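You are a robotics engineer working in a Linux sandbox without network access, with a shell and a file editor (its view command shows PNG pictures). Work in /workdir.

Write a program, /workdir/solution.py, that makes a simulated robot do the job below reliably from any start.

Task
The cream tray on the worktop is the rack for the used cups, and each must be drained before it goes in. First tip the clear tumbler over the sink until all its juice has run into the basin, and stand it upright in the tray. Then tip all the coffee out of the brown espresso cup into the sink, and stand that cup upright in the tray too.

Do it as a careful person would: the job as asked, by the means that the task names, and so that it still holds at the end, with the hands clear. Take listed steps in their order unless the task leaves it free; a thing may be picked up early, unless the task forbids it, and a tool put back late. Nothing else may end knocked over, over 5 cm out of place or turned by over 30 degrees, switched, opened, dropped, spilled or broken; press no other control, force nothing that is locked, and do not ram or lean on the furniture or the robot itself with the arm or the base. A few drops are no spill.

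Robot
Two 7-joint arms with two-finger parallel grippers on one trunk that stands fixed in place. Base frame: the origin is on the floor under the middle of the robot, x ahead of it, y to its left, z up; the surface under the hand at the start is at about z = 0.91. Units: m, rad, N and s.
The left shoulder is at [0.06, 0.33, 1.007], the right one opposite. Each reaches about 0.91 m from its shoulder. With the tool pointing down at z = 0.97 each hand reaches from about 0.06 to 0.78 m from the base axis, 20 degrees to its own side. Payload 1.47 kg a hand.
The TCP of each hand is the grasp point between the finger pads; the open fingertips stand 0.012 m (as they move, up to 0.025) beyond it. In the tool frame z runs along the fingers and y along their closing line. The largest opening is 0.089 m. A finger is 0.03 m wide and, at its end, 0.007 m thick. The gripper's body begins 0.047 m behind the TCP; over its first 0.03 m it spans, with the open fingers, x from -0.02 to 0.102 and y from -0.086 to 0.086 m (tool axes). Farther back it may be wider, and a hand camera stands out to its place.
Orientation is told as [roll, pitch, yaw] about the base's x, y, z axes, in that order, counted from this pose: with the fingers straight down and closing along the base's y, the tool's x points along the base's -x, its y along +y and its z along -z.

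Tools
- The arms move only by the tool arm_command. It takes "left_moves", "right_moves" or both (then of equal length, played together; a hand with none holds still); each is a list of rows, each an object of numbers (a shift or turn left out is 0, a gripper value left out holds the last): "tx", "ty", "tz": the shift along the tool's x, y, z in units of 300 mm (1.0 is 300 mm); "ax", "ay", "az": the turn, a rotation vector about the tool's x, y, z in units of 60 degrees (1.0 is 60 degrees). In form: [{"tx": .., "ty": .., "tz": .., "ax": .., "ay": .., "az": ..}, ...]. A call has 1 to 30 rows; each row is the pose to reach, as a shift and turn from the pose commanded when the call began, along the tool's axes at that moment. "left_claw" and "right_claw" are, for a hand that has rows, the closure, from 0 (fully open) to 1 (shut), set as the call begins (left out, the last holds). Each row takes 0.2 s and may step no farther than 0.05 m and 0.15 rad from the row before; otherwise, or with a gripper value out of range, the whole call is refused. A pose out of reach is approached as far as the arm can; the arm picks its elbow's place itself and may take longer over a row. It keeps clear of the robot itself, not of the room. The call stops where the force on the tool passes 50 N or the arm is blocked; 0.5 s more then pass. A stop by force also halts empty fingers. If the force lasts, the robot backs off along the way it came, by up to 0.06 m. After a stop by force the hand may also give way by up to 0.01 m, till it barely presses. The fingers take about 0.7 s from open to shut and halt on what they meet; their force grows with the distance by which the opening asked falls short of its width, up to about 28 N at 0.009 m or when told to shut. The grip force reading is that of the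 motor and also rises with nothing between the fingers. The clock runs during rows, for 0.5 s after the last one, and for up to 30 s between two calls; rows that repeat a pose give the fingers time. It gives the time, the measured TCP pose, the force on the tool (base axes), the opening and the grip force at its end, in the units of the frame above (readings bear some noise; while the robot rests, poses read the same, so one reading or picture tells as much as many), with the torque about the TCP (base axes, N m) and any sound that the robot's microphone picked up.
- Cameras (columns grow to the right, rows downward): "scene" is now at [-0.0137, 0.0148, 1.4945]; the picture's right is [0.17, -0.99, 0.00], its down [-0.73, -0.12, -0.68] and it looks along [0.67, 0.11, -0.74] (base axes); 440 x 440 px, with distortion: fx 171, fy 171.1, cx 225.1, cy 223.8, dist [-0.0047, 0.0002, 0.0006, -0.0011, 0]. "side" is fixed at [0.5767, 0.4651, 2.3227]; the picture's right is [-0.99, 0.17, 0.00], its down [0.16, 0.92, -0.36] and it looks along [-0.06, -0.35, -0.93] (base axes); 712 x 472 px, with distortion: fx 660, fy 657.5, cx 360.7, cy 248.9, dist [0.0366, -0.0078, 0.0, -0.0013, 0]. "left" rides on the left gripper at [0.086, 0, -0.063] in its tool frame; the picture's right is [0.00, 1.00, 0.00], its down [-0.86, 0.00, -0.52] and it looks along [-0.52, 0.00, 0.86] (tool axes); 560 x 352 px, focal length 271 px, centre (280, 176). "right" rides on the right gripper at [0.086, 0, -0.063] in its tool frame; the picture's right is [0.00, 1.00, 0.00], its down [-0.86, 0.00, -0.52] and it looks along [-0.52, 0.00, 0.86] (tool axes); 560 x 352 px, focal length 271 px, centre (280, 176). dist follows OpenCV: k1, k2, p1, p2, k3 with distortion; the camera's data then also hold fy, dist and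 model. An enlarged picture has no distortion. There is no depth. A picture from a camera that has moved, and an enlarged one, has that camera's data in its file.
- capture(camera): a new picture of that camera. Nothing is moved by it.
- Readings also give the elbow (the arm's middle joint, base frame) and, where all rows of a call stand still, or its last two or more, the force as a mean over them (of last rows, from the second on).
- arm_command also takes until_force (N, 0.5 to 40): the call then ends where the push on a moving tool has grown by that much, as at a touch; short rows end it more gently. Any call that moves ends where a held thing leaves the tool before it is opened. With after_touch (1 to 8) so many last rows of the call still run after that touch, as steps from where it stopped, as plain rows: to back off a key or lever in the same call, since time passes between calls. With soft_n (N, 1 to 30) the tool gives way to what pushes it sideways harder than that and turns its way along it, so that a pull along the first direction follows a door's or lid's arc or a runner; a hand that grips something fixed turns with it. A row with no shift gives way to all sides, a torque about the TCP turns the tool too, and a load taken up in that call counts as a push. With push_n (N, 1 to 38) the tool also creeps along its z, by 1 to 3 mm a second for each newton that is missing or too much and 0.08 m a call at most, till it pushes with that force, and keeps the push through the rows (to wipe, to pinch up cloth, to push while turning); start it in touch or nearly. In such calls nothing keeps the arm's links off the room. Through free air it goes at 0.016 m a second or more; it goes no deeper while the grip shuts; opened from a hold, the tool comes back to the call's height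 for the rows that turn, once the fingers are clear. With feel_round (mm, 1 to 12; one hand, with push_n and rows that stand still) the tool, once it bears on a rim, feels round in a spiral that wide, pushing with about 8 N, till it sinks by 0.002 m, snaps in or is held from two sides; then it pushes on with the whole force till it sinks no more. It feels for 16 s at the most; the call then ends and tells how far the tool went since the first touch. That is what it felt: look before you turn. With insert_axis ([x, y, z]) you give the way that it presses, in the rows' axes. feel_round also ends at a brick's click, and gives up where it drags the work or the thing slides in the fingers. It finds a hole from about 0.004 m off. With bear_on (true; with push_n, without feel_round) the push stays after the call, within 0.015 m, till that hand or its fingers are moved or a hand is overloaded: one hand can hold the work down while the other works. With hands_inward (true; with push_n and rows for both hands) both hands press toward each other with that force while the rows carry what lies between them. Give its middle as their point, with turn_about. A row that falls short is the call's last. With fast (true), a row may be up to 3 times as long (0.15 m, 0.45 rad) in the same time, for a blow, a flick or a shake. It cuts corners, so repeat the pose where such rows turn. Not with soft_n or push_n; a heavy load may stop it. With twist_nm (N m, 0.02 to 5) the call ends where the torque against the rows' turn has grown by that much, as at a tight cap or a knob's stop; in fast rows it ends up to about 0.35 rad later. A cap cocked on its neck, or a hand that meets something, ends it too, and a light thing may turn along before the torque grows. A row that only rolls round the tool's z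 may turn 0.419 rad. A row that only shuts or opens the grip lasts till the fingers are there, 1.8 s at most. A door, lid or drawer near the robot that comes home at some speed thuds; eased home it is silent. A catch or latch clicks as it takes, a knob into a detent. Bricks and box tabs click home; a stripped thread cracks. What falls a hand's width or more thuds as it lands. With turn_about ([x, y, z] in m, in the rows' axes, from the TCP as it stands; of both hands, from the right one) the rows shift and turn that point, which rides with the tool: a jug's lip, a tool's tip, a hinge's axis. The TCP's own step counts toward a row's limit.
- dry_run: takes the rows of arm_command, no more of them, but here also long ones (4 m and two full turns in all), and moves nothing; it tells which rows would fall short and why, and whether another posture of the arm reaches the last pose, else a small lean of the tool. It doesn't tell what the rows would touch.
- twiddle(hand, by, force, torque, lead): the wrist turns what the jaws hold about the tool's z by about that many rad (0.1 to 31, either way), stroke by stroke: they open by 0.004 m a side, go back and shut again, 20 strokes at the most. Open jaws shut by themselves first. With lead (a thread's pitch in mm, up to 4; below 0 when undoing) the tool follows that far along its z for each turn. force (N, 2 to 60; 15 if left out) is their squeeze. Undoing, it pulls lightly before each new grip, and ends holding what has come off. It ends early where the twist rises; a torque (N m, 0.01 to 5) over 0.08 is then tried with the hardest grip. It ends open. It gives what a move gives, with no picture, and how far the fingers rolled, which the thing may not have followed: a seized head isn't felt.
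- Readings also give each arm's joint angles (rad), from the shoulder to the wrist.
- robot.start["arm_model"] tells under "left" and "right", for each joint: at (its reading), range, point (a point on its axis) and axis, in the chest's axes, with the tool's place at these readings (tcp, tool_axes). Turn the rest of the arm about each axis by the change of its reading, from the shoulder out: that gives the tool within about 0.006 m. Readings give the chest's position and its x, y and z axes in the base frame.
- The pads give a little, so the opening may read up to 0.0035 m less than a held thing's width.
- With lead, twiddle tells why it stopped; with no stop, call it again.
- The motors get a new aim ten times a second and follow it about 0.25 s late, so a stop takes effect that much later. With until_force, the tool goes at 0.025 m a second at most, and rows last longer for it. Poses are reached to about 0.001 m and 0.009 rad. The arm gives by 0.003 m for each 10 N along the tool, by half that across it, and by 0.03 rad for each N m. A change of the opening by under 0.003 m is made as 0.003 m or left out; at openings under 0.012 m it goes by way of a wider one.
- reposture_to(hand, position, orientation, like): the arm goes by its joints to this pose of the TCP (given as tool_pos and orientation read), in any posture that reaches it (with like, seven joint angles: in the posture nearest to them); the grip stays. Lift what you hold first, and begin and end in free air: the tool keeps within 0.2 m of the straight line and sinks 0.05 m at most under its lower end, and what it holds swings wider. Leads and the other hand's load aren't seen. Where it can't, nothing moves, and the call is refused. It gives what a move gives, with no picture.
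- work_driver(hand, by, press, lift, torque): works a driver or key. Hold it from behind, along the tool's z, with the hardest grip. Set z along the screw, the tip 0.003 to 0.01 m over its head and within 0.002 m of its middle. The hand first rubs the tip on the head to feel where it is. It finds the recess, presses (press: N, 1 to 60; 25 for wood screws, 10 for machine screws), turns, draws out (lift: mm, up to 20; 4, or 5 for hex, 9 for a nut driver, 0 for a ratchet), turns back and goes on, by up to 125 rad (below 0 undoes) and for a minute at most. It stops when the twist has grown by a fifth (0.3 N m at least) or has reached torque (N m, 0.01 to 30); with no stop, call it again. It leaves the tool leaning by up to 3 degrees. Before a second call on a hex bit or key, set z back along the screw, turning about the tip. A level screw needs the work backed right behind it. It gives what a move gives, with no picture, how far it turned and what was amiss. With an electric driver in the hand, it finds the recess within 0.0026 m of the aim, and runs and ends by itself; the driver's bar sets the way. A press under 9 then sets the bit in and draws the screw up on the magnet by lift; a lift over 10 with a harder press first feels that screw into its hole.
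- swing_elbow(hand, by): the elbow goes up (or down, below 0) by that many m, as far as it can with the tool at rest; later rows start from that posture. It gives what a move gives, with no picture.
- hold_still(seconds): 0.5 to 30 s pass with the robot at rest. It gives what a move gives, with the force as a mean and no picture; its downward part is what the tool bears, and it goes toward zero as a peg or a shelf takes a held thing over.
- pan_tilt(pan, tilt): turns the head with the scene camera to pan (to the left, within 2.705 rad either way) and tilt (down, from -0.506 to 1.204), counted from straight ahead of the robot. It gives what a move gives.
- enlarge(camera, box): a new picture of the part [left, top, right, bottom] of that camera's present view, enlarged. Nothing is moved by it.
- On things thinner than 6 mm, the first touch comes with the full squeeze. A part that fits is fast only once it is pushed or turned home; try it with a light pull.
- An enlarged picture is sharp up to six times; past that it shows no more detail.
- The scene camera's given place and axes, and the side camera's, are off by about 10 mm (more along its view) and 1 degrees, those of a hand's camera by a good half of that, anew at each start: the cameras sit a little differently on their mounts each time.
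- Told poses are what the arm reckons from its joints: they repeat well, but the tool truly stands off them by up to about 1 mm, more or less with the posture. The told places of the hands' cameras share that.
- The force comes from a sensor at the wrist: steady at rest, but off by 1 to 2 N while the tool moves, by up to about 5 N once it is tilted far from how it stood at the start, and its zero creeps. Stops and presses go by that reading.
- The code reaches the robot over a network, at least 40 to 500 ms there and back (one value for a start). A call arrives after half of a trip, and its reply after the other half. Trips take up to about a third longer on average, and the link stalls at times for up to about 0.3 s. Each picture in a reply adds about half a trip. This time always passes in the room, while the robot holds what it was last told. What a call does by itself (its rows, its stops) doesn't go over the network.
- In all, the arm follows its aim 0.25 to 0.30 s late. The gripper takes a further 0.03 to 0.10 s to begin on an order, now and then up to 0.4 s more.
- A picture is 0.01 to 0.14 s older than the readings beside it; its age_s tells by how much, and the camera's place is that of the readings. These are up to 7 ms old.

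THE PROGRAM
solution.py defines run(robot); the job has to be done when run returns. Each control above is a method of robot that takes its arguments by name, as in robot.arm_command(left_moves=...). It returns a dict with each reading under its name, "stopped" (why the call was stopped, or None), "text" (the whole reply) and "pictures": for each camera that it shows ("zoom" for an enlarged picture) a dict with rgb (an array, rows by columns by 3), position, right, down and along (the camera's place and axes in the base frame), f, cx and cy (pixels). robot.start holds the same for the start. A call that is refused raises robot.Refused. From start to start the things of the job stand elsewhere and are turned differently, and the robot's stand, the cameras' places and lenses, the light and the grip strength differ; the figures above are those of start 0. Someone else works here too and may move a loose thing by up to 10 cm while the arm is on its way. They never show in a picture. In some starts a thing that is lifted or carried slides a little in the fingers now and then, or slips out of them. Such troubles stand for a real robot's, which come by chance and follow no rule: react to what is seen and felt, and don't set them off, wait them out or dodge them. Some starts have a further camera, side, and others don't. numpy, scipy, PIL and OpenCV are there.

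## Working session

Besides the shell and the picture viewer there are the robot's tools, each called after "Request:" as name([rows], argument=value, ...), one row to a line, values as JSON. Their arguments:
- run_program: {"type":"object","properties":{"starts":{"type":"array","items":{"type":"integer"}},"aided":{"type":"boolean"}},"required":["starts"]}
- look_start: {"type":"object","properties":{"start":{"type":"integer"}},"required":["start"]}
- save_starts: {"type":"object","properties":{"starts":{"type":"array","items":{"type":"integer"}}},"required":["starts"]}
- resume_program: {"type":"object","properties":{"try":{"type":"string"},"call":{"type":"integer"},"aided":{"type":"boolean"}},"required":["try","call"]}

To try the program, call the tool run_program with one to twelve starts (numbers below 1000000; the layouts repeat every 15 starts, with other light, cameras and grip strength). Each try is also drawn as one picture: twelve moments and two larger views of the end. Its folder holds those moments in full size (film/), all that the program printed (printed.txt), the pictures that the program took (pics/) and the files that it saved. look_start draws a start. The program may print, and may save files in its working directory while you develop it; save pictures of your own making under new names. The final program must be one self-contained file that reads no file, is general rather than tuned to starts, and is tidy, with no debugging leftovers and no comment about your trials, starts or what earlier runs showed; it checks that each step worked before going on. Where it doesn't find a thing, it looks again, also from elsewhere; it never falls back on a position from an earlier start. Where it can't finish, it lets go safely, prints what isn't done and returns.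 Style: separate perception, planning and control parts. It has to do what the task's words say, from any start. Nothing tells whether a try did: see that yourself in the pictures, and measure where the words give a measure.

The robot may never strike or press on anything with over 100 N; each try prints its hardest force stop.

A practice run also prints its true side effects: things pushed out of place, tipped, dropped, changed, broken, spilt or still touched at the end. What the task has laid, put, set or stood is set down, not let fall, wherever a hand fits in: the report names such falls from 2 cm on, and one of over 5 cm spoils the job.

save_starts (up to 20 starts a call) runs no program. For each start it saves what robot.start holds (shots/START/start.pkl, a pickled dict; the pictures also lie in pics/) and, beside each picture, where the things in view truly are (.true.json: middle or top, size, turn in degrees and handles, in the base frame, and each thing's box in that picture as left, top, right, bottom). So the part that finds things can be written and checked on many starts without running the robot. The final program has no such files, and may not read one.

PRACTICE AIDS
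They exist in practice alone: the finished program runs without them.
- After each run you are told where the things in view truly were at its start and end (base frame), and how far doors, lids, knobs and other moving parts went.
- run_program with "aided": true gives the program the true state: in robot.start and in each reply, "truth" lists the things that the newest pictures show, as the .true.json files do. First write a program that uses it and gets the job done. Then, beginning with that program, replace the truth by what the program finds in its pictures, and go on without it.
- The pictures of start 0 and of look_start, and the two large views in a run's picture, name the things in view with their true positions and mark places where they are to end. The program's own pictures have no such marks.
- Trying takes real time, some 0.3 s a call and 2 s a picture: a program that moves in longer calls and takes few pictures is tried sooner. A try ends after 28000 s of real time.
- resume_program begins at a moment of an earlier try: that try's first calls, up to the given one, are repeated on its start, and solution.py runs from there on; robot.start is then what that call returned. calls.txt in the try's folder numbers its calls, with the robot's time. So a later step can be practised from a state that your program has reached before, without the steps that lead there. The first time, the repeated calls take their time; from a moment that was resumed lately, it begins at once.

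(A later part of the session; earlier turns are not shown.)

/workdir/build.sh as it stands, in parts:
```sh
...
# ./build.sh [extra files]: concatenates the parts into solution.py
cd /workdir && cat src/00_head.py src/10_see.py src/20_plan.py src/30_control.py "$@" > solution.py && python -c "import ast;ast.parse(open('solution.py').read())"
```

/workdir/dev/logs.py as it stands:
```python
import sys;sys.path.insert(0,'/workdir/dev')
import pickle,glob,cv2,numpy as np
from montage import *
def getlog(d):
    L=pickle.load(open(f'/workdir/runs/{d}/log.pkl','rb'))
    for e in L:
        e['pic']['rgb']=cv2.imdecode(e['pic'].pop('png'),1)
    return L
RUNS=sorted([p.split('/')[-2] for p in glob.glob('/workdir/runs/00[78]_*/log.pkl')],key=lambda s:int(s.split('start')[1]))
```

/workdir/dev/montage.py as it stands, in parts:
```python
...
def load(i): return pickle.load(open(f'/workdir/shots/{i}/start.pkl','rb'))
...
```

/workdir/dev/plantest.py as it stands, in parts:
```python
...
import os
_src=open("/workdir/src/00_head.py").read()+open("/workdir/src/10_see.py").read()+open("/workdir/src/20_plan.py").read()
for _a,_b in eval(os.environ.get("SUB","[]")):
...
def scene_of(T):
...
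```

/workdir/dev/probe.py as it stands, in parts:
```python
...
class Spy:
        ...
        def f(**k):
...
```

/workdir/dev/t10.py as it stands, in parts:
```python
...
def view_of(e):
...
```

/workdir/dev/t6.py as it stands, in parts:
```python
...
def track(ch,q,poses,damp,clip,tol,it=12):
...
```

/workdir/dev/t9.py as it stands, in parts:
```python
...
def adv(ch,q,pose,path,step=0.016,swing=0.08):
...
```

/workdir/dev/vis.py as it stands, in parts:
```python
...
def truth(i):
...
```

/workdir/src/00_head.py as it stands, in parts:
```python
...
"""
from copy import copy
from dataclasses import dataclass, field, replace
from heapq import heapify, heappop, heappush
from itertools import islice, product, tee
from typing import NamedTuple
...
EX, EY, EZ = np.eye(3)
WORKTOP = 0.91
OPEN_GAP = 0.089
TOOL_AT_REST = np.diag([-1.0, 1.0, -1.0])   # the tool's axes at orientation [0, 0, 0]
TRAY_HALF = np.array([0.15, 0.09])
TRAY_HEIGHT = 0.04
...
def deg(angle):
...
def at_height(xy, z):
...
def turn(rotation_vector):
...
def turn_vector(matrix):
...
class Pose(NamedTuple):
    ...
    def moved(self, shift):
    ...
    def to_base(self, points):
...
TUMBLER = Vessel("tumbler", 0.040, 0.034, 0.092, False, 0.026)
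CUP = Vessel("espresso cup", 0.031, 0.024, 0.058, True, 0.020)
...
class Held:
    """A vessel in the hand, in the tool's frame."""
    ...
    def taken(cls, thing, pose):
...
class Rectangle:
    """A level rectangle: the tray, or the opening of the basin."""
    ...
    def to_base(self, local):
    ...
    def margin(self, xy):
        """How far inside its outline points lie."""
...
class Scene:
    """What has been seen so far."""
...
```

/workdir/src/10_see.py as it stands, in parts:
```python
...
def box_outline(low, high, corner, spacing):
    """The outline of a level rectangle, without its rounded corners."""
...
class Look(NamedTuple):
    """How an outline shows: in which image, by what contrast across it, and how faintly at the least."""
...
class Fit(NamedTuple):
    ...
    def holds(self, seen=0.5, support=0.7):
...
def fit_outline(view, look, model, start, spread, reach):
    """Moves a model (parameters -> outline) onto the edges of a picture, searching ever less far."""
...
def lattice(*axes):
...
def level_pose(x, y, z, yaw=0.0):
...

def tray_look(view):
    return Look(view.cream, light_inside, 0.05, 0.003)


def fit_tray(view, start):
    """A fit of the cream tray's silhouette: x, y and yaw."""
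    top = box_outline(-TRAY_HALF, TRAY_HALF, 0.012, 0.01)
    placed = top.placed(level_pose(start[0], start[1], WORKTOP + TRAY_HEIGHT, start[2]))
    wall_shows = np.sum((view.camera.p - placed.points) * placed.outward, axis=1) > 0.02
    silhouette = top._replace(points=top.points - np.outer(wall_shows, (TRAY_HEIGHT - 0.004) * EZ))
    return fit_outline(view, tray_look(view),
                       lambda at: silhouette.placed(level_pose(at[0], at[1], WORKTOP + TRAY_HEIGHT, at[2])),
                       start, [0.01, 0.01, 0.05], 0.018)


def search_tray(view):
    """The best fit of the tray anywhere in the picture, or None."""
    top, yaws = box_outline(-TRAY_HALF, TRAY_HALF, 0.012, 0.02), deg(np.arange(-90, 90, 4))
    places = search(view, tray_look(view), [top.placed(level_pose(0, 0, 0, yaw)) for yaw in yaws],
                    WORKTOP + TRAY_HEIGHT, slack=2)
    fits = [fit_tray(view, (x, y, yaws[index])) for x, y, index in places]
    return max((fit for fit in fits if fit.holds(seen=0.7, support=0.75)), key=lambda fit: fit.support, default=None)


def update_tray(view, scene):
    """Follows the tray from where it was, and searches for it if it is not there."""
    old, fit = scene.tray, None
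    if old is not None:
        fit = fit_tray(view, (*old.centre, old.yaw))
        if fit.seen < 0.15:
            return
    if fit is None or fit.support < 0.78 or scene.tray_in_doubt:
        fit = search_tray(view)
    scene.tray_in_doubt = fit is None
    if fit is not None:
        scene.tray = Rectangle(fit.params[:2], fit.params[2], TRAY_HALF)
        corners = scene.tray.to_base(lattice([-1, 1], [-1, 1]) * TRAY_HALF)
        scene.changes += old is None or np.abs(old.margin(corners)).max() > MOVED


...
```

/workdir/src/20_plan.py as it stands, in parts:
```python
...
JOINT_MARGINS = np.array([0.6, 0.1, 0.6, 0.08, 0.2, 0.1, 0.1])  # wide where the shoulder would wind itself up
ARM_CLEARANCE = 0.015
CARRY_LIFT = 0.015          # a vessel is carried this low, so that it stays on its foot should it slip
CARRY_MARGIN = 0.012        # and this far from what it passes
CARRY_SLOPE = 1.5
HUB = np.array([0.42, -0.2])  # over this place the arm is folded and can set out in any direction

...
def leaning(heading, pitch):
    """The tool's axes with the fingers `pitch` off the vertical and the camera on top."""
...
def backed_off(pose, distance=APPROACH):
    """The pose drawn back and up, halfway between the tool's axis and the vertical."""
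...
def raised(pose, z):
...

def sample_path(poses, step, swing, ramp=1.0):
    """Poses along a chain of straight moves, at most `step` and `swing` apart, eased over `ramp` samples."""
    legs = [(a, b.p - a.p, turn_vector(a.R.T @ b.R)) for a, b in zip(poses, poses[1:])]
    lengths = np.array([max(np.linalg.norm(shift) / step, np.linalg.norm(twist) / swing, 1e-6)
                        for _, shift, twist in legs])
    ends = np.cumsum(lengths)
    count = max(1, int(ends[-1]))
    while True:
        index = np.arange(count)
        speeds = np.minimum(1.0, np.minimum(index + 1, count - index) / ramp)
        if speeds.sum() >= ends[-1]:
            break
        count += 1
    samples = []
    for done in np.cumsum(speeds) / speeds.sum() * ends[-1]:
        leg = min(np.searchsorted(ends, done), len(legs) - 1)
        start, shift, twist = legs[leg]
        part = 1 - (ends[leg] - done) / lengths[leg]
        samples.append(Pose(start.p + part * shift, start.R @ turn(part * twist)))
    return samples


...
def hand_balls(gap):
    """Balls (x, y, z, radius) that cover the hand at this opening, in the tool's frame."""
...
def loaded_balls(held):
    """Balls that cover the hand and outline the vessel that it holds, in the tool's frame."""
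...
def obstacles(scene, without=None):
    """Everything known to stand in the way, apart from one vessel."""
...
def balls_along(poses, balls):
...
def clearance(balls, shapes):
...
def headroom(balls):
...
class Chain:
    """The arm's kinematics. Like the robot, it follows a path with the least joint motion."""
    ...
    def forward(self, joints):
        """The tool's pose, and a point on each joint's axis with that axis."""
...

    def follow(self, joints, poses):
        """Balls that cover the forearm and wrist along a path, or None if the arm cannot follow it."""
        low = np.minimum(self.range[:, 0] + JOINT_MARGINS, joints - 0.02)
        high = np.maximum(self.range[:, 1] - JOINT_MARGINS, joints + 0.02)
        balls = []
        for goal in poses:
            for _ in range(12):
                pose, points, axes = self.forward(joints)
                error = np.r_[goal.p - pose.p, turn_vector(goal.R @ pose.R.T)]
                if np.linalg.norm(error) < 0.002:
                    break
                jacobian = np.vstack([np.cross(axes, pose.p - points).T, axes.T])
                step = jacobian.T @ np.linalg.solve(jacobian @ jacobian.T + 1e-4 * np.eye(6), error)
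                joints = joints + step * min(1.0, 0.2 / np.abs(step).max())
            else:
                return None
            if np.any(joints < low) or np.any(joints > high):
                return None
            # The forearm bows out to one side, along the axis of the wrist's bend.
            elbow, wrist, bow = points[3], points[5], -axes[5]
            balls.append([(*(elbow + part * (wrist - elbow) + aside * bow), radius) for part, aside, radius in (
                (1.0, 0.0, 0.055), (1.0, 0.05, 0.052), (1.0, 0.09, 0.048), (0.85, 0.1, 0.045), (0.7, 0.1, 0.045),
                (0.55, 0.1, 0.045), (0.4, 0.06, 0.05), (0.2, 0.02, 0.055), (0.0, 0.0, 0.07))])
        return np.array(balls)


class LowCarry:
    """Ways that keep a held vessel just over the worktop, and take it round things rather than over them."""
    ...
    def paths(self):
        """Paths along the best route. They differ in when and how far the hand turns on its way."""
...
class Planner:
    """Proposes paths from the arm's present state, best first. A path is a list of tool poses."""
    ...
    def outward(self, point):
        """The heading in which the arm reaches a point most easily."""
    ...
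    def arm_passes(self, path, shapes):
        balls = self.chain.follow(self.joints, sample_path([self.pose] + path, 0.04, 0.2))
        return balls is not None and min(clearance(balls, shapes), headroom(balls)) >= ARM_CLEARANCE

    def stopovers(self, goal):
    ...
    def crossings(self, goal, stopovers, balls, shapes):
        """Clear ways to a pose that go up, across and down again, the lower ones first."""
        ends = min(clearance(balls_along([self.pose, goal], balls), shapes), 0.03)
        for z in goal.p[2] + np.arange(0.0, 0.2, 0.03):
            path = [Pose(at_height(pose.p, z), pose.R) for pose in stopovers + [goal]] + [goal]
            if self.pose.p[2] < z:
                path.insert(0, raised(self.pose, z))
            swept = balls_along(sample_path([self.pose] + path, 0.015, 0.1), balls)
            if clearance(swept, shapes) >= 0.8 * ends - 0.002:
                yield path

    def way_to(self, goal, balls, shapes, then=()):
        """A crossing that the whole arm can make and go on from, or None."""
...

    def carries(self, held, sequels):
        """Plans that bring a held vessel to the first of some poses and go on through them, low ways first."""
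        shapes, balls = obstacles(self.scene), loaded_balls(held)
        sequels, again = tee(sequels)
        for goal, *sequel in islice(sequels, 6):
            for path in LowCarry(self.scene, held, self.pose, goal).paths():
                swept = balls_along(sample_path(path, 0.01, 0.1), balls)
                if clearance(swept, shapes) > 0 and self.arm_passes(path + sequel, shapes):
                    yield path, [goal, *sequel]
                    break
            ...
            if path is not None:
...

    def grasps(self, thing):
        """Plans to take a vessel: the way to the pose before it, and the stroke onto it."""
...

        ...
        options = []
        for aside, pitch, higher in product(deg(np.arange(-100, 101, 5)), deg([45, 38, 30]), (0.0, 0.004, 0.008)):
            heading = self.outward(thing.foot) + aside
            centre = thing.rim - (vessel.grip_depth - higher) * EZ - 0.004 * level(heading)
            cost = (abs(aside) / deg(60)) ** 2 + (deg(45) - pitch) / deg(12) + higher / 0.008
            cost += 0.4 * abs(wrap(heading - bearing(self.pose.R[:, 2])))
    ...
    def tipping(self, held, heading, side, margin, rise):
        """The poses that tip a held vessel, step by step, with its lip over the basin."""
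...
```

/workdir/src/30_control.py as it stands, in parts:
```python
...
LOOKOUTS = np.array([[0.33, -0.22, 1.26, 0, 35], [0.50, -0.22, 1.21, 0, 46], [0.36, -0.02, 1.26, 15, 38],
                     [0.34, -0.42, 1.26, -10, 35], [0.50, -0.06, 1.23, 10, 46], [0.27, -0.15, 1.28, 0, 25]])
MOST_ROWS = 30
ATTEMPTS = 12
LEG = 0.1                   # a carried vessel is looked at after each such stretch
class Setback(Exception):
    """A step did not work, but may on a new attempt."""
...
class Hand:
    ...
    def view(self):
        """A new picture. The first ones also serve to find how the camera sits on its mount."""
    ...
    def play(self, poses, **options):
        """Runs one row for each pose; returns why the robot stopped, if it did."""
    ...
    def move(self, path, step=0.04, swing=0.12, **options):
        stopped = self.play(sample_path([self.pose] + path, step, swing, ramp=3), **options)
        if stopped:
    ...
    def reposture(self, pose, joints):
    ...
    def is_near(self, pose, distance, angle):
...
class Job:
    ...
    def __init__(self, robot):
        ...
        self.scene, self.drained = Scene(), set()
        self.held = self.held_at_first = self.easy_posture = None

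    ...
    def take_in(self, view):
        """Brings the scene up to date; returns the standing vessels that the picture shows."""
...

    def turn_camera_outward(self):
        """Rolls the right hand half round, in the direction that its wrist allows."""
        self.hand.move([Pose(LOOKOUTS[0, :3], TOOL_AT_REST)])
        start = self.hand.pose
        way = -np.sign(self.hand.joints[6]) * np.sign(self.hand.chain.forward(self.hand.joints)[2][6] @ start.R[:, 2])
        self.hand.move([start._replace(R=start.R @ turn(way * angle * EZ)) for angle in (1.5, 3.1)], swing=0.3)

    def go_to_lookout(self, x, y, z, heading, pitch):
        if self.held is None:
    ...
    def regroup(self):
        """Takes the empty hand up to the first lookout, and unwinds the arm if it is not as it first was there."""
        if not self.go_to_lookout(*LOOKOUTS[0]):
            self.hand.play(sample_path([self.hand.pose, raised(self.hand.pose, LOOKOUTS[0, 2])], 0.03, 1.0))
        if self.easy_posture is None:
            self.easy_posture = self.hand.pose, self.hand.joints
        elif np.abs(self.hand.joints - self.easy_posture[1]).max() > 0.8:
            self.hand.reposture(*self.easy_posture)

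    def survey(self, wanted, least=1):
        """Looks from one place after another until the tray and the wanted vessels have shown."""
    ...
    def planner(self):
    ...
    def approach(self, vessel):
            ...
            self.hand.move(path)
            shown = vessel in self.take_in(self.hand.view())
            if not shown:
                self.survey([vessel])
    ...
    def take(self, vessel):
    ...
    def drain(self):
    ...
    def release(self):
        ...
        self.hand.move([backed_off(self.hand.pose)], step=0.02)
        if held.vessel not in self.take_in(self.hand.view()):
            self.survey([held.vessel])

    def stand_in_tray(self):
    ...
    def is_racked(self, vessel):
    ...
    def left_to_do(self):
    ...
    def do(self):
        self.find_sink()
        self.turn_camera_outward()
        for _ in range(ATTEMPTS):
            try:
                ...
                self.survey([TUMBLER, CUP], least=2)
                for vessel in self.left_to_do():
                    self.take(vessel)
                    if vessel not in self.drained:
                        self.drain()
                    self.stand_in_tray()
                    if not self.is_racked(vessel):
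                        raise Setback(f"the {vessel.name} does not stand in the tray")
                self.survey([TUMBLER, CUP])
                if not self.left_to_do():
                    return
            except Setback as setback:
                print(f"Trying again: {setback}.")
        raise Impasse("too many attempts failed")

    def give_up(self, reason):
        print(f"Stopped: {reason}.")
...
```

View /workdir/view/sheet.png

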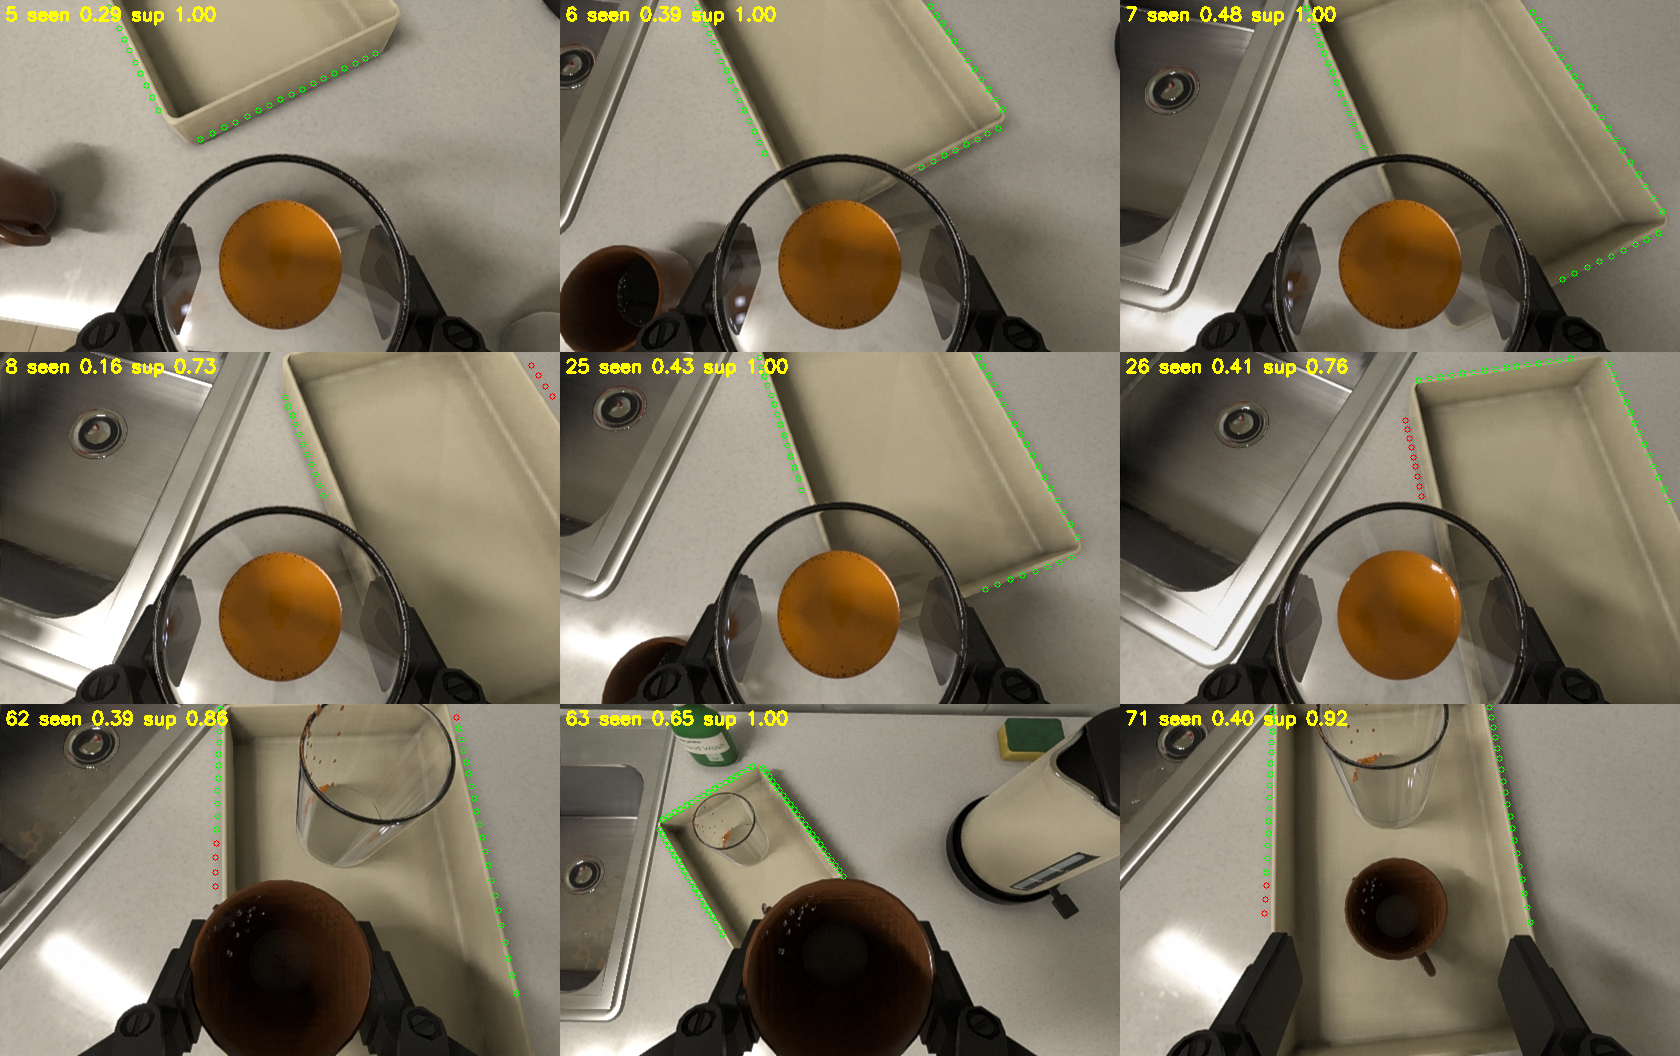

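```bash
cd /workdir/dev && cat > t11.py <<'E'
from t10 import *
def fit6(view,start,z0):
    def model(at):
        half=TRAY_HALF+at[4:6]
        return sil._replace(points=sil.points*np.r_[half/TRAY_HALF,1]).placed(level_pose(at[0],at[1],z0+at[3],at[2]))
    top = box_outline(-TRAY_HALF, TRAY_HALF, 0.012, 0.01)
    placed = top.placed(level_pose(start[0], start[1], z0, start[2]))
    ws = np.sum((view.camera.p - placed.points) * placed.outward, axis=1) > 0.02
    sil = top._replace(points=top.points - np.outer(ws, (TRAY_HEIGHT - 0.004) * EZ))
    return fit_outline(view,tray_look(view),model,[*start,0,0,0],[.01,.01,.05,SZ,SH,SH],0.012)
for SZ,SH in((1e-5,0.01),(0.01,1e-5)):
  for d in sorted(p.split('/')[-2] for p in glob.glob('/workdir/runs/010_*/log.pkl')):
    L=getlog(d);T=[e['truth']['bread tray'] for e in L if 'bread tray' in e['truth']][0];tr=np.array((*T['centre'][:2],deg(T['yaw'])))
    N=[];F=[]
    for e in L:
        if e['cam']!='right': continue
        v,_=view_of(e);f=fit6(v,tr,T['centre'][2]+0.02)
        if f.seen>0.35: (F if v.camera.p[2]>1.25 else N).append(np.r_[(f.params-np.r_[tr,0,0,0])*1e3,f.support*100])
    print(d,'near',len(N),np.round(np.median(N,0),1),'far',len(F),np.round(np.median(F,0),1))
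E
python t11.py
```

```text
010_start0 near 7 [ -0.    0.1  10.6  -0.   -0.   -1.5 100. ] far 2 [ -1.5   0.8  11.6  -0.   -0.8  -0.6 100. ]
010_start1 near 9 [ -1.5   0.6  -2.1  -0.   -1.4  -1.4 100. ] far 3 [ -0.2   0.6  -1.8  -0.   -0.6  -1.5 100. ]
010_start12 near 5 [ -0.8   3.3  11.4  -0.   -0.3  -1.  100. ] far 2 [  2.5   4.4  12.    0.    0.2   0.6 100. ]
010_start13 near 5 [ -1.4   0.4  -5.   -0.   -1.1  -1.5 100. ] far 6 [ -1.3  -0.9  -4.9  -0.   -1.   -2.  100. ]
010_start2 near 8 [-0.1 -1.4  5.7 -0.  -1.3 -1.2 96.7] far 3 [ -1.8  -4.3   3.3  -0.   -1.   -0.4 100. ]
010_start3 near 23 [ -1.5   2.9  -3.1  -0.   -0.6  -1.9 100. ] far 20 [ -1.4   0.1  -2.4  -0.   -1.8  -0.4 100. ]
010_start0 near 7 [ -0.    0.2  10.5  -3.1  -0.   -0.  100. ] far 2 [ -0.1   0.9  11.8  -3.7  -0.    0.  100. ]
010_start1 near 9 [ -1.    1.1  -3.1  -2.1   0.   -0.  100. ] far 3 [  0.9   0.6  -1.6  -2.8   0.   -0.  100. ]
010_start12 near 5 [ -0.3   3.4  11.7  -2.1  -0.   -0.  100. ] far 2 [  1.5   4.9  12.2   2.8  -0.    0.  100. ]
010_start13 near 6 [ -1.6   0.7  -9.1  -1.7  -0.   -0.  100. ] far 5 [  1.1   1.4  -6.5  -4.7   0.   -0.  100. ]
010_start2 near 8 [ 0.  -0.9  4.9 -3.2  0.  -0.  96.8] far 3 [ -1.1  -3.5   3.3  -2.6  -0.    0.  100. ]
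010_start3 near 23 [  0.    1.8  -3.5  -4.3  -0.   -0.  100. ] far 20 [ -0.5   0.3  -1.5  -2.2  -0.    0.  100. ]
```

```bash
cd /workdir && python - <<'E'
def edit(p,pairs):
    s=open(p).read()
    for a,b in pairs:
        assert s.count(a)==1,(s.count(a),a)
        s=s.replace(a,b)
    open(p,'w').write(s)
edit('src/10_see.py',[
('''def tray_look(view):
    return Look(view.cream, light_inside, 0.05, 0.003)
''','''def tray_look(view):
    return Look(view.cream, light_inside, 0.05, 0.003)


def tray_top(spacing):
    return box_outline(0.001 - TRAY_HALF, TRAY_HALF - 0.001, 0.012, spacing)
'''),
('''def fit_tray(view, start):
    """A fit of the cream tray's silhouette: x, y and yaw."""
    top = box_outline(-TRAY_HALF, TRAY_HALF, 0.012, 0.01)
    placed = top.placed(level_pose(start[0], start[1], WORKTOP + TRAY_HEIGHT, start[2]))
''','''def fit_tray(view, x, y, yaw):
    """A fit of the cream tray's silhouette: x, y and z of its top, and its yaw."""
    top, start = tray_top(0.01), (x, y, WORKTOP + TRAY_HEIGHT, yaw)
    placed = top.placed(level_pose(*start))
'''),
('''    return fit_outline(view, tray_look(view),
                       lambda at: silhouette.placed(level_pose(at[0], at[1], WORKTOP + TRAY_HEIGHT, at[2])),
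                       start, [0.01, 0.01, 0.05], 0.018)
''','''    return fit_outline(view, tray_look(view), lambda at: silhouette.placed(level_pose(*at)),
                       start, [0.005, 0.005, 0.0005, 0.02], 0.018)
'''),
('''    top, yaws = box_outline(-TRAY_HALF, TRAY_HALF, 0.012, 0.02), deg(np.arange(-90, 90, 4))
''','''    top, yaws = tray_top(0.02), deg(np.arange(-90, 90, 4))
'''),
("fit_tray(view, (x, y, yaws[index]))","fit_tray(view, x, y, yaws[index])"),
('''        fit = fit_tray(view, (*old.centre, old.yaw))
        if fit.seen < 0.15:
            return
    if fit is None or fit.support < 0.78 or scene.tray_in_doubt:
''','''        fit = fit_tray(view, *old.centre, old.yaw)
        if fit.seen < 0.15 or (fit.seen < 0.35 and fit.support >= 0.7):    # too little shows to learn from
            return
    if fit is None or not fit.holds(seen=0.55 if scene.tray_in_doubt else 0.35, support=0.75):
'''),
("Rectangle(fit.params[:2], fit.params[2], TRAY_HALF)","Rectangle(fit.params[:2], fit.params[3], TRAY_HALF)"),
])
E
cd dev && cat > t12.py <<'E'
from t10 import *
pat=sys.argv[1]
for d in sorted(p.split('/')[-2] for p in glob.glob(f'/workdir/runs/{pat}/log.pkl')):
    L=getlog(d);T=[e['truth']['bread tray'] for e in L if 'bread tray' in e['truth']][0];tr=Rectangle(np.array(T['centre'][:2]),deg(T['yaw']),TRAY_HALF)
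    sc=Scene();o=[];E=[];S=[]
    for i,e in enumerate(L):
        if e['cam']!='right': continue
        v,_=view_of(e);c=sc.changes;had=sc.tray is not None
        if had:
            f=fit_tray(v,*sc.tray.centre,sc.tray.yaw)
            if f.seen>.15: S.append(f.support)
        update_tray(v,sc)
        if had and (sc.tray_in_doubt or c!=sc.changes): o.append((i,'D' if sc.tray_in_doubt else 'C',round(f.seen,2),round(f.support,2)))
        if sc.tray is not None: E.append(np.abs(tr.margin(sc.tray.to_base(lattice([-1,1],[-1,1])*TRAY_HALF))).max())
    print(d,o,'err max %.1f med %.1f'%(max(E)*1e3,np.median(E)*1e3),np.round(sorted(S)[:4],2))
E
python t12.py "0[01][09]_*"
```

```text
009_start10 [] err max 4.0 med 3.1 [0.98 1.   1.   1.  ]
009_start12 [] err max 6.3 med 6.3 [1. 1. 1. 1.]
010_start0 [] err max 9.6 med 3.3 [0.94 0.97 1.   1.  ]
010_start1 [] err max 3.1 med 2.0 [0.91 0.98 1.   1.  ]
010_start12 [] err max 7.3 med 6.1 [1. 1. 1. 1.]
010_start13 [] err max 3.4 med 1.7 [0.94 0.95 1.   1.  ]
010_start2 [] err max 5.0 med 2.2 [0.88 0.91 0.92 0.93]
010_start3 [] err max 4.7 med 2.7 [0.99 0.99 1.   1.  ]
```

```bash
cd /workdir && cat > dev/ed.py <<'E'
def edit(p,pairs):
    p='/workdir/src/'+p;s=open(p).read()
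    for a,b in pairs:
        assert s.count(a)==1,(s.count(a),a)
        s=s.replace(a,b)
    open(p,'w').write(s)
E
cd dev && python - <<'E'
from ed import edit
edit('20_plan.py',[
('''def sample_path(poses, step, swing, ramp=1.0):
    """Poses along a chain of straight moves, at most `step` and `swing` apart, eased over `ramp` samples."""
    legs = [(a, b.p - a.p, turn_vector(a.R.T @ b.R)) for a, b in zip(poses, poses[1:])]
    lengths = np.array([max(np.linalg.norm(shift) / step, np.linalg.norm(twist) / swing, 1e-6)
                        for _, shift, twist in legs])
''','''def sample_path(poses, step, swing, ramp=1.0, least=1e-6):
    """Poses along a chain of straight moves, at most `step` and `swing` apart.

    They are eased in and out over `ramp` samples, and each move gets `least` samples or more.
    """
    moves = [(a, b.p - a.p, turn_vector(a.R.T @ b.R)) for a, b in zip(poses, poses[1:])]
    lengths = np.maximum([max(np.linalg.norm(shift) / step, np.linalg.norm(twist) / swing)
                          for _, shift, twist in moves], least)
'''),
('''        leg = min(np.searchsorted(ends, done), len(legs) - 1)
        start, shift, twist = legs[leg]
        part = 1 - (ends[leg] - done) / lengths[leg]
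''','''        index = min(np.searchsorted(ends, done), len(moves) - 1)
        start, shift, twist = moves[index]
        part = 1 - (ends[index] - done) / lengths[index]
'''),
('''    def follow(self, joints, poses):
        """Balls that cover the forearm and wrist along a path, or None if the arm cannot follow it."""
        low = np.minimum(self.range[:, 0] + JOINT_MARGINS, joints - 0.02)
        high = np.maximum(self.range[:, 1] - JOINT_MARGINS, joints + 0.02)
        balls = []
        for goal in poses:
            for _ in range(12):
                pose, points, axes = self.forward(joints)
                error = np.r_[goal.p - pose.p, turn_vector(goal.R @ pose.R.T)]
                if np.linalg.norm(error) < 0.002:
                    break
                jacobian = np.vstack([np.cross(axes, pose.p - points).T, axes.T])
                step = jacobian.T @ np.linalg.solve(jacobian @ jacobian.T + 1e-4 * np.eye(6), error)
                joints = joints + step * min(1.0, 0.2 / np.abs(step).max())
            else:
                return None
            if np.any(joints < low) or np.any(joints > high):
                return None
            # The forearm bows out to one side, along the axis of the wrist's bend.
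            elbow, wrist, bow = points[3], points[5], -axes[5]
            balls.append([(*(elbow + part * (wrist - elbow) + aside * bow), radius) for part, aside, radius in (
                (1.0, 0.0, 0.055), (1.0, 0.05, 0.052), (1.0, 0.09, 0.048), (0.85, 0.1, 0.045), (0.7, 0.1, 0.045),
                (0.55, 0.1, 0.045), (0.4, 0.06, 0.05), (0.2, 0.02, 0.055), (0.0, 0.0, 0.07))])
        return np.array(balls)
''','''    def track(self, joints, poses):
        """The joint angles at one pose after another, as far as these are in reach."""
        for goal in poses:
            for _ in range(12):
                pose, points, axes = self.forward(joints)
                error = np.r_[goal.p - pose.p, turn_vector(goal.R @ pose.R.T)]
                if np.linalg.norm(error) < 0.002:
                    break
                jacobian = np.vstack([np.cross(axes, pose.p - points).T, axes.T])
                step = jacobian.T @ np.linalg.solve(jacobian @ jacobian.T + 1e-4 * np.eye(6), error)
                joints = joints + step * min(1.0, 0.2 / np.abs(step).max())
            else:
                return
            yield joints

    def follow(self, joints, poses):
        """The joint angles along a path, or None if it is out of reach or takes a joint near its limit."""
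        low = np.minimum(self.range[:, 0] + JOINT_MARGINS, joints - 0.02)
        high = np.maximum(self.range[:, 1] - JOINT_MARGINS, joints + 0.02)
        postures = list(takewhile(lambda at: np.all((low < at) & (at < high)), self.track(joints, poses)))
        return np.array(postures) if len(postures) == len(poses) else None

    def forearm(self, joints):
        """Balls that cover the forearm and wrist."""
        _, points, axes = self.forward(joints)
        elbow, wrist, bow = points[3], points[5], -axes[5]
        return np.column_stack([elbow + FOREARM[:, :2] @ [wrist - elbow, bow], FOREARM[:, 2]])

    def rows(self, joints, poses, step, swing):
        """Eased samples along a path, closer together where the joints would have to turn fast and jerk the hand."""
        fine = poses[:1] + sample_path(poses, step / 2, swing / 2)
        turns = np.abs(np.diff([joints, *self.track(joints, fine[1:])], axis=0)).max(axis=1)
        turns = ndimage.maximum_filter1d(np.pad(turns, (0, len(fine) - 1 - len(turns))), 3)
        return sample_path(fine, step, swing, ramp=3, least=turns / (1.25 * swing) + 1e-6)
'''),
('''ARM_CLEARANCE = 0.015
''','''ARM_CLEARANCE = 0.015
# Balls on the forearm: how far from the elbow to the wrist, how far aside along the wrist's axis, and the radius.
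FOREARM = np.array([(1.0, 0.0, 0.055), (1.0, 0.05, 0.052), (1.0, 0.09, 0.048), (0.85, 0.1, 0.045), (0.7, 0.1, 0.045),
                    (0.55, 0.1, 0.045), (0.4, 0.06, 0.05), (0.2, 0.02, 0.055), (0.0, 0.0, 0.07)])
'''),
('''        balls = self.chain.follow(self.joints, sample_path([self.pose] + path, 0.04, 0.2))
        return balls is not None and min(clearance(balls, shapes), headroom(balls)) >= ARM_CLEARANCE
''','''        postures = self.chain.follow(self.joints, sample_path([self.pose] + path, 0.04, 0.2))
        if postures is None:
            return False
        balls = np.array([self.chain.forearm(joints) for joints in postures])
        return min(clearance(balls, shapes), headroom(balls)) >= ARM_CLEARANCE
'''),
('''        for z in goal.p[2] + np.arange(0.0, 0.2, 0.03):
            path = [Pose(at_height(pose.p, z), pose.R) for pose in stopovers + [goal]] + [goal]
            if self.pose.p[2] < z:
                path.insert(0, raised(self.pose, z))
''','''        for z in min(self.pose.p[2], goal.p[2]) + np.arange(0.0, 0.25, 0.03):
            path = [raised(self.pose, z), *(Pose(at_height(pose.p, z), pose.R) for pose in stopovers), raised(goal, z), goal]
'''),
('''    def carries(self, held, sequels):''','''    def retreat(self, goal):
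        """A way for the empty hand. Where the arm is too wound up for any, one to go as far along as it can."""
        balls, shapes = hand_balls(OPEN_GAP), obstacles(self.scene)
        return self.way_to(goal, balls, shapes) or next(self.crossings(goal, [], balls, shapes), [backed_off(self.pose)])

    def carries(self, held, sequels):'''),
("deg([45, 38, 30])","deg([37, 45, 30])"),
("(deg(45) - pitch) / deg(12)","abs(pitch - deg(37)) / deg(6)"),
])
edit('00_head.py',[("from itertools import islice, product, tee","from itertools import islice, product, takewhile, tee"),
("from copy import copy\n","from contextlib import suppress\nfrom copy import copy\n")])
edit('30_control.py',[
('''MOST_ROWS = 30
''','''HOME = Pose(LOOKOUTS[0, :3], leaning(*deg(LOOKOUTS[0, 3:])))
HOME_POSTURE = np.array([0.4, -0.89, 0.1, 2.1, -0.2, 1.38, 0.48])   # elbow up, and every joint far from its limits
MOST_ROWS = 30
'''),
("self.play(sample_path([self.pose] + path, step, swing, ramp=3), **options)","self.play(self.chain.rows(self.joints, [self.pose] + path, step, swing), **options)"),
("self.held = self.held_at_first = self.easy_posture = None","self.held = self.held_at_first = None"),
('''    def turn_camera_outward(self):
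        """Rolls the right hand half round, in the direction that its wrist allows."""
        self.hand.move([Pose(LOOKOUTS[0, :3], TOOL_AT_REST)])
        start = self.hand.pose
        way = -np.sign(self.hand.joints[6]) * np.sign(self.hand.chain.forward(self.hand.joints)[2][6] @ start.R[:, 2])
        self.hand.move([start._replace(R=start.R @ turn(way * angle * EZ)) for angle in (1.5, 3.1)], swing=0.3)

''',''),
('''        """Takes the empty hand up to the first lookout, and unwinds the arm if it is not as it first was there."""
        if not self.go_to_lookout(*LOOKOUTS[0]):
            self.hand.play(sample_path([self.hand.pose, raised(self.hand.pose, LOOKOUTS[0, 2])], 0.03, 1.0))
        if self.easy_posture is None:
            self.easy_posture = self.hand.pose, self.hand.joints
        elif np.abs(self.hand.joints - self.easy_posture[1]).max() > 0.8:
            self.hand.reposture(*self.easy_posture)
''','''        """Takes the empty hand home, and unwinds the arm there."""
        if not self.hand.is_near(HOME, 0.01, np.inf):
            with suppress(Setback):
                self.hand.move(self.planner().retreat(HOME))
        if self.hand.pose.p[2] < HOME.p[2] - 0.1:
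            raise Setback("the hand did not get clear")
        if np.abs(self.hand.joints - HOME_POSTURE).max() > 0.3:
            self.hand.reposture(HOME, HOME_POSTURE)
'''),
('''        if held.vessel not in self.take_in(self.hand.view()):
            self.survey([held.vessel])
''','''        self.take_in(self.hand.view())
'''),
('''        self.turn_camera_outward()
''','''        self.hand.move([HOME._replace(R=TOOL_AT_REST)])
'''),
('''                for vessel in self.left_to_do():
                    self.take(vessel)
                    if vessel not in self.drained:
                        self.drain()
                    self.stand_in_tray()
                    if not self.is_racked(vessel):
                        raise Setback(f"the {vessel.name} does not stand in the tray")
                self.survey([TUMBLER, CUP])
                if not self.left_to_do():
                    return
''','''                if not self.left_to_do():
                    return
                self.take(self.left_to_do()[0])
                if self.held.vessel not in self.drained:
                    self.drain()
                self.stand_in_tray()
'''),
("ATTEMPTS = 12","ATTEMPTS = 14"),
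])
E
(timeout 500 python t9.py "[-0.40]" > /tmp/a.txt 2>&1 & timeout 500 python plantest.py > /tmp/b.txt 2>&1; wait); cat /tmp/a.txt /tmp/b.txt; cd ..; ./build.sh dev/probe.py
```

```text
-0.4 [ 0.4  -0.89  0.1   2.1  -0.2   1.38  0.48] fail T9 T24  
   med [0.08 0.24 0.07 0.06] p90 [0.16 0.48 0.13 0.06] max [0.22 0.71 0.31 0.06] high 0
0 | h   5 p 37 d26 pour 0.035/52 z1.10 q0.4,-0.5 put 0.055/59 [60  0] 0.0,1.7,0.3s | h   8 p 37 d20 pour 0.035/35 z1.07 q0.6,-0.3 put 0.055/51 [-60   0] 0.0,0.2,0.3s
1 | h   5 p 37 d26 pour 0.035/61 z1.10 q0.4,-0.5 put 0.055/46 [60  0] 0.0,1.8,0.2s | h  82 p 37 d20 pour 0.035/42 z1.07 q0.1,0.0 put 0.055/85 [-60   0] 0.0,0.2,0.3s
2 | h   1 p 37 d26 pour 0.055/58 z1.10 q0.4,-0.2 put 0.055/27 [-60   0] 0.0,0.3,0.2s | h  30 p 37 d20 pour 0.055/41 z1.07 q0.6,-0.4 put 0.055/58 [60  0] 0.0,0.2,0.2s
3 | h   7 p 37 d26 pour 0.055/64 z1.10 q0.4,-0.3 put 0.055/38 [60  0] 0.0,0.4,0.2s | h  49 p 37 d20 pour 0.035/47 z1.07 q0.3,-0.2 put 0.055/51 [-60   0] 0.0,0.2,0.3s
4 | h  21 p 37 d26 pour 0.055/58 z1.10 q0.4,-0.1 put 0.055/48 [60  0] 0.0,0.3,0.2s | h -33 p 37 d20 pour 0.035/55 z1.07 q0.9,-0.9 put 0.055/98 [-60   0] 0.1,0.8,0.4s
5 | h  -4 p 45 d22 pour 0.035/88 z1.11 q0.5,-0.2 put 0.055/67 [60  0] 0.1,0.5,0.3s | h  38 p 37 d20 pour 0.035/28 z1.07 q0.5,-0.4 put 0.055/56 [-60   0] 0.0,0.1,0.3s
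6 | h  -1 p 37 d26 pour 0.055/68 z1.10 q0.1,-0.3 put 0.055/55 [60  0] 0.0,2.0,0.3s | h  88 p 37 d20 pour 0.035/35 z1.07 q-0.0,0.2 put 0.055/48 [-60   0] 0.0,0.2,0.2s
7 | h   2 p 37 d26 pour 0.055/54 z1.10 q0.5,-0.3 put 0.055/26 [-60   0] 0.0,0.3,0.1s | h  77 p 37 d20 pour 0.055/43 z1.07 q0.3,-0.2 put 0.055/63 [60  0] 0.0,0.2,0.2s
8 | h   4 p 37 d26 pour 0.055/64 z1.10 q0.2,-0.1 put 0.055/56 [60  0] 0.0,0.3,0.3s | h  68 p 37 d20 pour 0.035/45 z1.07 q0.2,-0.0 put 0.055/49 [-60   0] 0.0,0.2,0.2s
9 | h   8 p 37 d26 pour 0.035/65 z1.10 q0.5,-0.4 put 0.055/43 [60  0] 0.0,0.3,0.2s | h  23 p 37 d20 pour 0.035/36 z1.07 q0.5,-0.5 put 0.055/75 [-60   0] 0.0,0.2,0.3s
10 | h  24 p 37 d26 pour 0.035/47 z1.10 q0.0,0.2 put 0.055/66 [-60   0] 0.0,0.3,0.3s | h   9 p 37 d20 pour 0.035/45 z1.07 q0.0,0.2 put 0.055/57 [60  0] 0.0,0.2,0.3s
11 | h   5 p 37 d26 pour 0.035/60 z1.10 q0.4,-0.3 put 0.055/58 [60  0] 0.0,0.3,0.3s | h  25 p 37 d20 pour 0.035/48 z1.07 q0.4,-0.3 put 0.055/57 [-60   0] 0.0,0.3,0.3s
12 | h  23 p 37 d26 pour 0.035/78 z1.10 q-0.6,0.6 put 0.055/69 [-60   0] 0.0,0.3,0.4s | h -30 p 37 d20 pour 0.035/22 z1.07 q-0.7,0.5 put 0.055/64 [60  0] 0.1,1.4,0.4s
13 | h  21 p 37 d26 pour 0.035/85 z1.10 q0.0,0.3 put 0.055/73 [-60   0] 0.0,3.7,0.3s | h  28 p 37 d20 pour 0.040/41 z1.07 q-0.1,0.2 put 0.055/58 [60  0] 0.0,0.2,0.3s
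14 | h   6 p 37 d26 pour 0.035/41 z1.10 q0.3,-0.5 put 0.055/70 [-60   0] 0.0,1.7,2.7s | h  23 p 37 d20 pour 0.035/37 z1.07 q0.6,-0.4 put 0.055/61 [60  0] 0.0,0.2,0.3s
```

```bash
cd /workdir/dev && cat > t13.py <<'E'
from t9 import *
s=load(0);ch=Chain(s['arm_model']['right'],Pose(np.array(s['chest position']),np.array(s['chest axes']).T))
L0=Pose(np.array([.33,-.22,1.26]),leaning(0,deg(35)));L1=Pose(np.array([.5,-.22,1.21]),leaning(0,deg(46)))
q0=adv(ch,np.array([0.4,-0.89,0.1,2.1,-0.2,1.38,0.48]),L0,[L0])[0]
for i in eval(sys.argv[1]):
  sc=scene_of(truth(i))
  for v in (TUMBLER,CUP):
    q,pose,_=adv(ch,q0,L0,[L1],.04,.12)
    path,(g,)=next(Planner(ch,sc,pose,q).grasps(sc.vessels[v]));q,pose,_=adv(ch,q,pose,path+[g])
    held=Held.taken(sc.vessels.pop(v),g);q,pose,_=adv(ch,q,pose,[g.moved(.015*EZ)])
    P=Planner(ch,sc,pose,q);out=P.outward(sc.basin.centre);print(i,v.name,sc.basin.centre)
    shapes,balls=obstacles(sc),loaded_balls(held)
    for side in (1,-1):
      o=''
      for aside in (-30,-15,0,15,30):
        ps=P.tipping(held,out+deg(aside),side,0.10,0.09)
        path=next(LowCarry(sc,held,pose,ps[0]).paths())
        ok=P.arm_passes(path+ps,shapes);sw=balls_along(ps,balls)
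        q1,p1,a=adv(ch,q,pose,path);q2,p2,b=adv(ch,q1,p1,ps,.02,.08);q3,_,_=adv(ch,q2,p2,ps[::-1],.02,.08)
        o+=' | %3d %s%s %.2f %.2f d%.1f'%(aside,'+' if ok else '-','+' if clearance(sw,shapes)>.03 and headroom(sw)>.02 else '-',a,b,np.abs(q3-q1).max())
      print('  side',side,o)
E
python t13.py "[0,1,2,9,10,12,13]"
```

```text
0 tumbler [0.583 0.3  ]
  side 1  | -30 ++ 0.07 0.12 d0.0 | -15 ++ 0.07 0.31 d0.1 |   0 -+ 0.07 0.10 d0.1 |  15 -+ 0.11 0.22 d0.1 |  30 -+ 0.15 0.16 d0.0
  side -1  | -30 -+ 0.13 0.14 d0.0 | -15 -+ 0.09 0.23 d0.1 |   0 -+ 0.07 0.25 d0.1 |  15 -+ 0.11 0.16 d0.1 |  30 ++ 0.13 0.13 d0.0
0 espresso cup [0.583 0.3  ]
  side 1  | -30 ++ 0.06 0.11 d0.0 | -15 ++ 0.05 0.19 d0.1 |   0 -+ 0.09 0.51 d0.1 |  15 ++ 0.15 0.12 d0.1 |  30 -+ 0.22 0.08 d0.0
  side -1  | -30 -+ 0.07 0.15 d0.0 | -15 -+ 0.07 0.23 d0.1 |   0 -+ 0.08 0.45 d0.1 |  15 -+ 0.12 0.08 d0.0 |  30 -+ 0.16 0.11 d0.1
1 tumbler [0.684 0.35 ]
  side 1  | -30 ++ 0.07 0.12 d0.0 | -15 ++ 0.07 0.31 d0.1 |   0 -+ 0.07 0.19 d0.3 |  15 -+ 0.08 0.18 d1.2 |  30 -+ 0.32 0.18 d0.3
  side -1  | -30 -+ 0.13 0.27 d0.9 | -15 -+ 0.08 0.20 d0.7 |   0 -+ 0.07 0.14 d0.4 |  15 -+ 0.08 0.16 d0.1 |  30 ++ 0.08 0.12 d0.0
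1 espresso cup [0.684 0.35 ]
  side 1  | -30 ++ 0.14 0.08 d0.0 | -15 -+ 0.11 0.37 d0.1 |   0 -+ 0.12 0.30 d0.1 |  15 -+ 0.13 0.24 d1.2 |  30 -+ 0.13 0.26 d1.3
  side -1  | -30 -+ 0.13 0.23 d0.9 | -15 -+ 0.08 0.22 d1.3 |   0 -+ 0.07 0.25 d0.2 |  15 ++ 0.07 0.14 d0.1 |  30 ++ 0.08 0.11 d0.0
2 tumbler [0.633 0.3  ]
  side 1  | -30 +- 0.07 0.11 d0.0 | -15 +- 0.06 0.27 d0.1 |   0 ++ 0.07 0.17 d0.1 |  15 -+ 0.10 0.11 d0.1 |  30 -+ 0.14 0.18 d0.0
  side -1  | -30 -+ 0.07 0.16 d0.0 | -15 -+ 0.06 0.31 d0.1 |   0 ++ 0.07 0.13 d0.1 |  15 -+ 0.10 0.18 d0.1 |  30 ++ 0.11 0.13 d0.0
2 espresso cup [0.633 0.3  ]
  side 1  | -30 ++ 0.07 0.12 d0.0 | -15 +- 0.07 0.34 d0.1 |   0 -+ 0.06 0.10 d0.1 |  15 -+ 0.14 0.15 d0.1 |  30 -+ 0.18 0.17 d0.0
  side -1  | -30 -+ 0.08 0.16 d0.0 | -15 -+ 0.07 0.33 d0.1 |   0 ++ 0.06 0.11 d0.1 |  15 -+ 0.09 0.16 d0.1 |  30 ++ 0.10 0.14 d0.0
9 tumbler [0.633 0.35 ]
  side 1  | -30 ++ 0.07 0.11 d0.0 | -15 ++ 0.07 0.23 d0.1 |   0 ++ 0.09 0.31 d0.1 |  15 -+ 0.12 0.09 d0.0 |  30 -+ 0.14 0.19 d0.3
  side -1  | -30 -+ 0.08 0.22 d1.0 | -15 -+ 0.07 0.31 d0.1 |   0 ++ 0.07 0.14 d0.1 |  15 ++ 0.08 0.13 d0.1 |  30 ++ 0.09 0.14 d0.0
9 espresso cup [0.633 0.35 ]
  side 1  | -30 ++ 0.07 0.12 d0.0 | -15 ++ 0.06 0.24 d0.1 |   0 ++ 0.08 0.62 d2.6 |  15 -+ 0.10 0.12 d0.1 |  30 -+ 0.13 0.19 d1.4
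  side -1  | -30 -+ 0.08 0.17 d0.7 | -15 -+ 0.07 0.64 d2.4 |   0 ++ 0.07 0.11 d0.1 |  15 -+ 0.09 0.09 d0.1 |  30 ++ 0.09 0.12 d0.1
10 tumbler [0.633 0.25 ]
  side 1  | -30 ++ 0.07 0.13 d0.0 | -15 ++ 0.07 0.66 d0.0 |   0 ++ 0.10 0.09 d0.1 |  15 -+ 0.14 0.31 d0.0 |  30 -+ 0.15 0.15 d0.0
  side -1  | -30 -+ 0.08 0.16 d0.0 | -15 -+ 0.07 0.31 d0.1 |   0 ++ 0.07 0.10 d0.1 |  15 ++ 0.11 0.36 d0.1 |  30 ++ 0.14 0.12 d0.0
10 espresso cup [0.633 0.25 ]
  side 1  | -30 ++ 0.06 0.12 d0.0 | -15 ++ 0.06 0.32 d0.1 |   0 ++ 0.09 0.10 d0.1 |  15 -+ 0.15 0.17 d0.1 |  30 -+ 0.19 0.17 d0.0
  side -1  | -30 -+ 0.07 0.15 d0.0 | -15 -+ 0.06 0.27 d0.1 |   0 ++ 0.07 0.15 d0.1 |  15 -+ 0.12 0.17 d0.1 |  30 ++ 0.14 0.12 d0.0
12 tumbler [0.633 0.35 ]
  side 1  | -30 ++ 0.08 0.11 d0.0 | -15 ++ 0.08 0.25 d0.1 |   0 ++ 0.11 0.10 d0.1 |  15 -+ 0.13 0.49 d0.0 |  30 -+ 0.13 0.19 d0.5
  side -1  | -30 -+ 0.08 0.22 d1.0 | -15 -+ 0.07 0.31 d0.1 |   0 ++ 0.07 0.13 d0.1 |  15 ++ 0.08 0.14 d0.1 |  30 ++ 0.09 0.14 d0.0
12 espresso cup [0.633 0.35 ]
  side 1  | -30 ++ 0.07 0.11 d0.0 | -15 ++ 0.11 0.16 d0.1 |   0 -+ 0.11 0.26 d0.2 |  15 ++ 0.12 0.40 d0.1 |  30 -+ 0.11 0.19 d1.4
  side -1  | -30 -+ 0.07 0.19 d0.9 | -15 -+ 0.08 0.25 d0.1 |   0 -+ 0.10 0.41 d0.1 |  15 -+ 0.13 0.09 d0.0 |  30 -+ 0.14 0.09 d0.0
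13 tumbler [0.684 0.35 ]
  side 1  | -30 +- 0.09 0.14 d0.1 | -15 +- 0.08 0.30 d0.1 |   0 -+ 0.08 0.19 d0.2 |  15 -+ 0.12 0.21 d1.2 |  30 -+ 0.34 0.27 d0.9
  side -1  | -30 -+ 0.15 0.28 d0.5 | -15 -+ 0.08 0.20 d0.3 |   0 -+ 0.08 0.15 d0.1 |  15 ++ 0.08 0.30 d0.1 |  30 ++ 0.09 0.10 d0.0
13 espresso cup [0.684 0.35 ]
  side 1  | -30 ++ 0.08 0.12 d0.0 | -15 ++ 0.08 0.28 d0.1 |   0 ++ 0.09 0.33 d0.2 |  15 -+ 0.12 0.24 d1.3 |  30 -+ 0.19 0.21 d0.1
  side -1  | -30 -+ 0.10 0.24 d0.8 | -15 -+ 0.08 0.22 d1.3 |   0 ++ 0.07 0.11 d0.1 |  15 -+ 0.08 0.09 d0.1 |  30 ++ 0.09 0.11 d0.0
```

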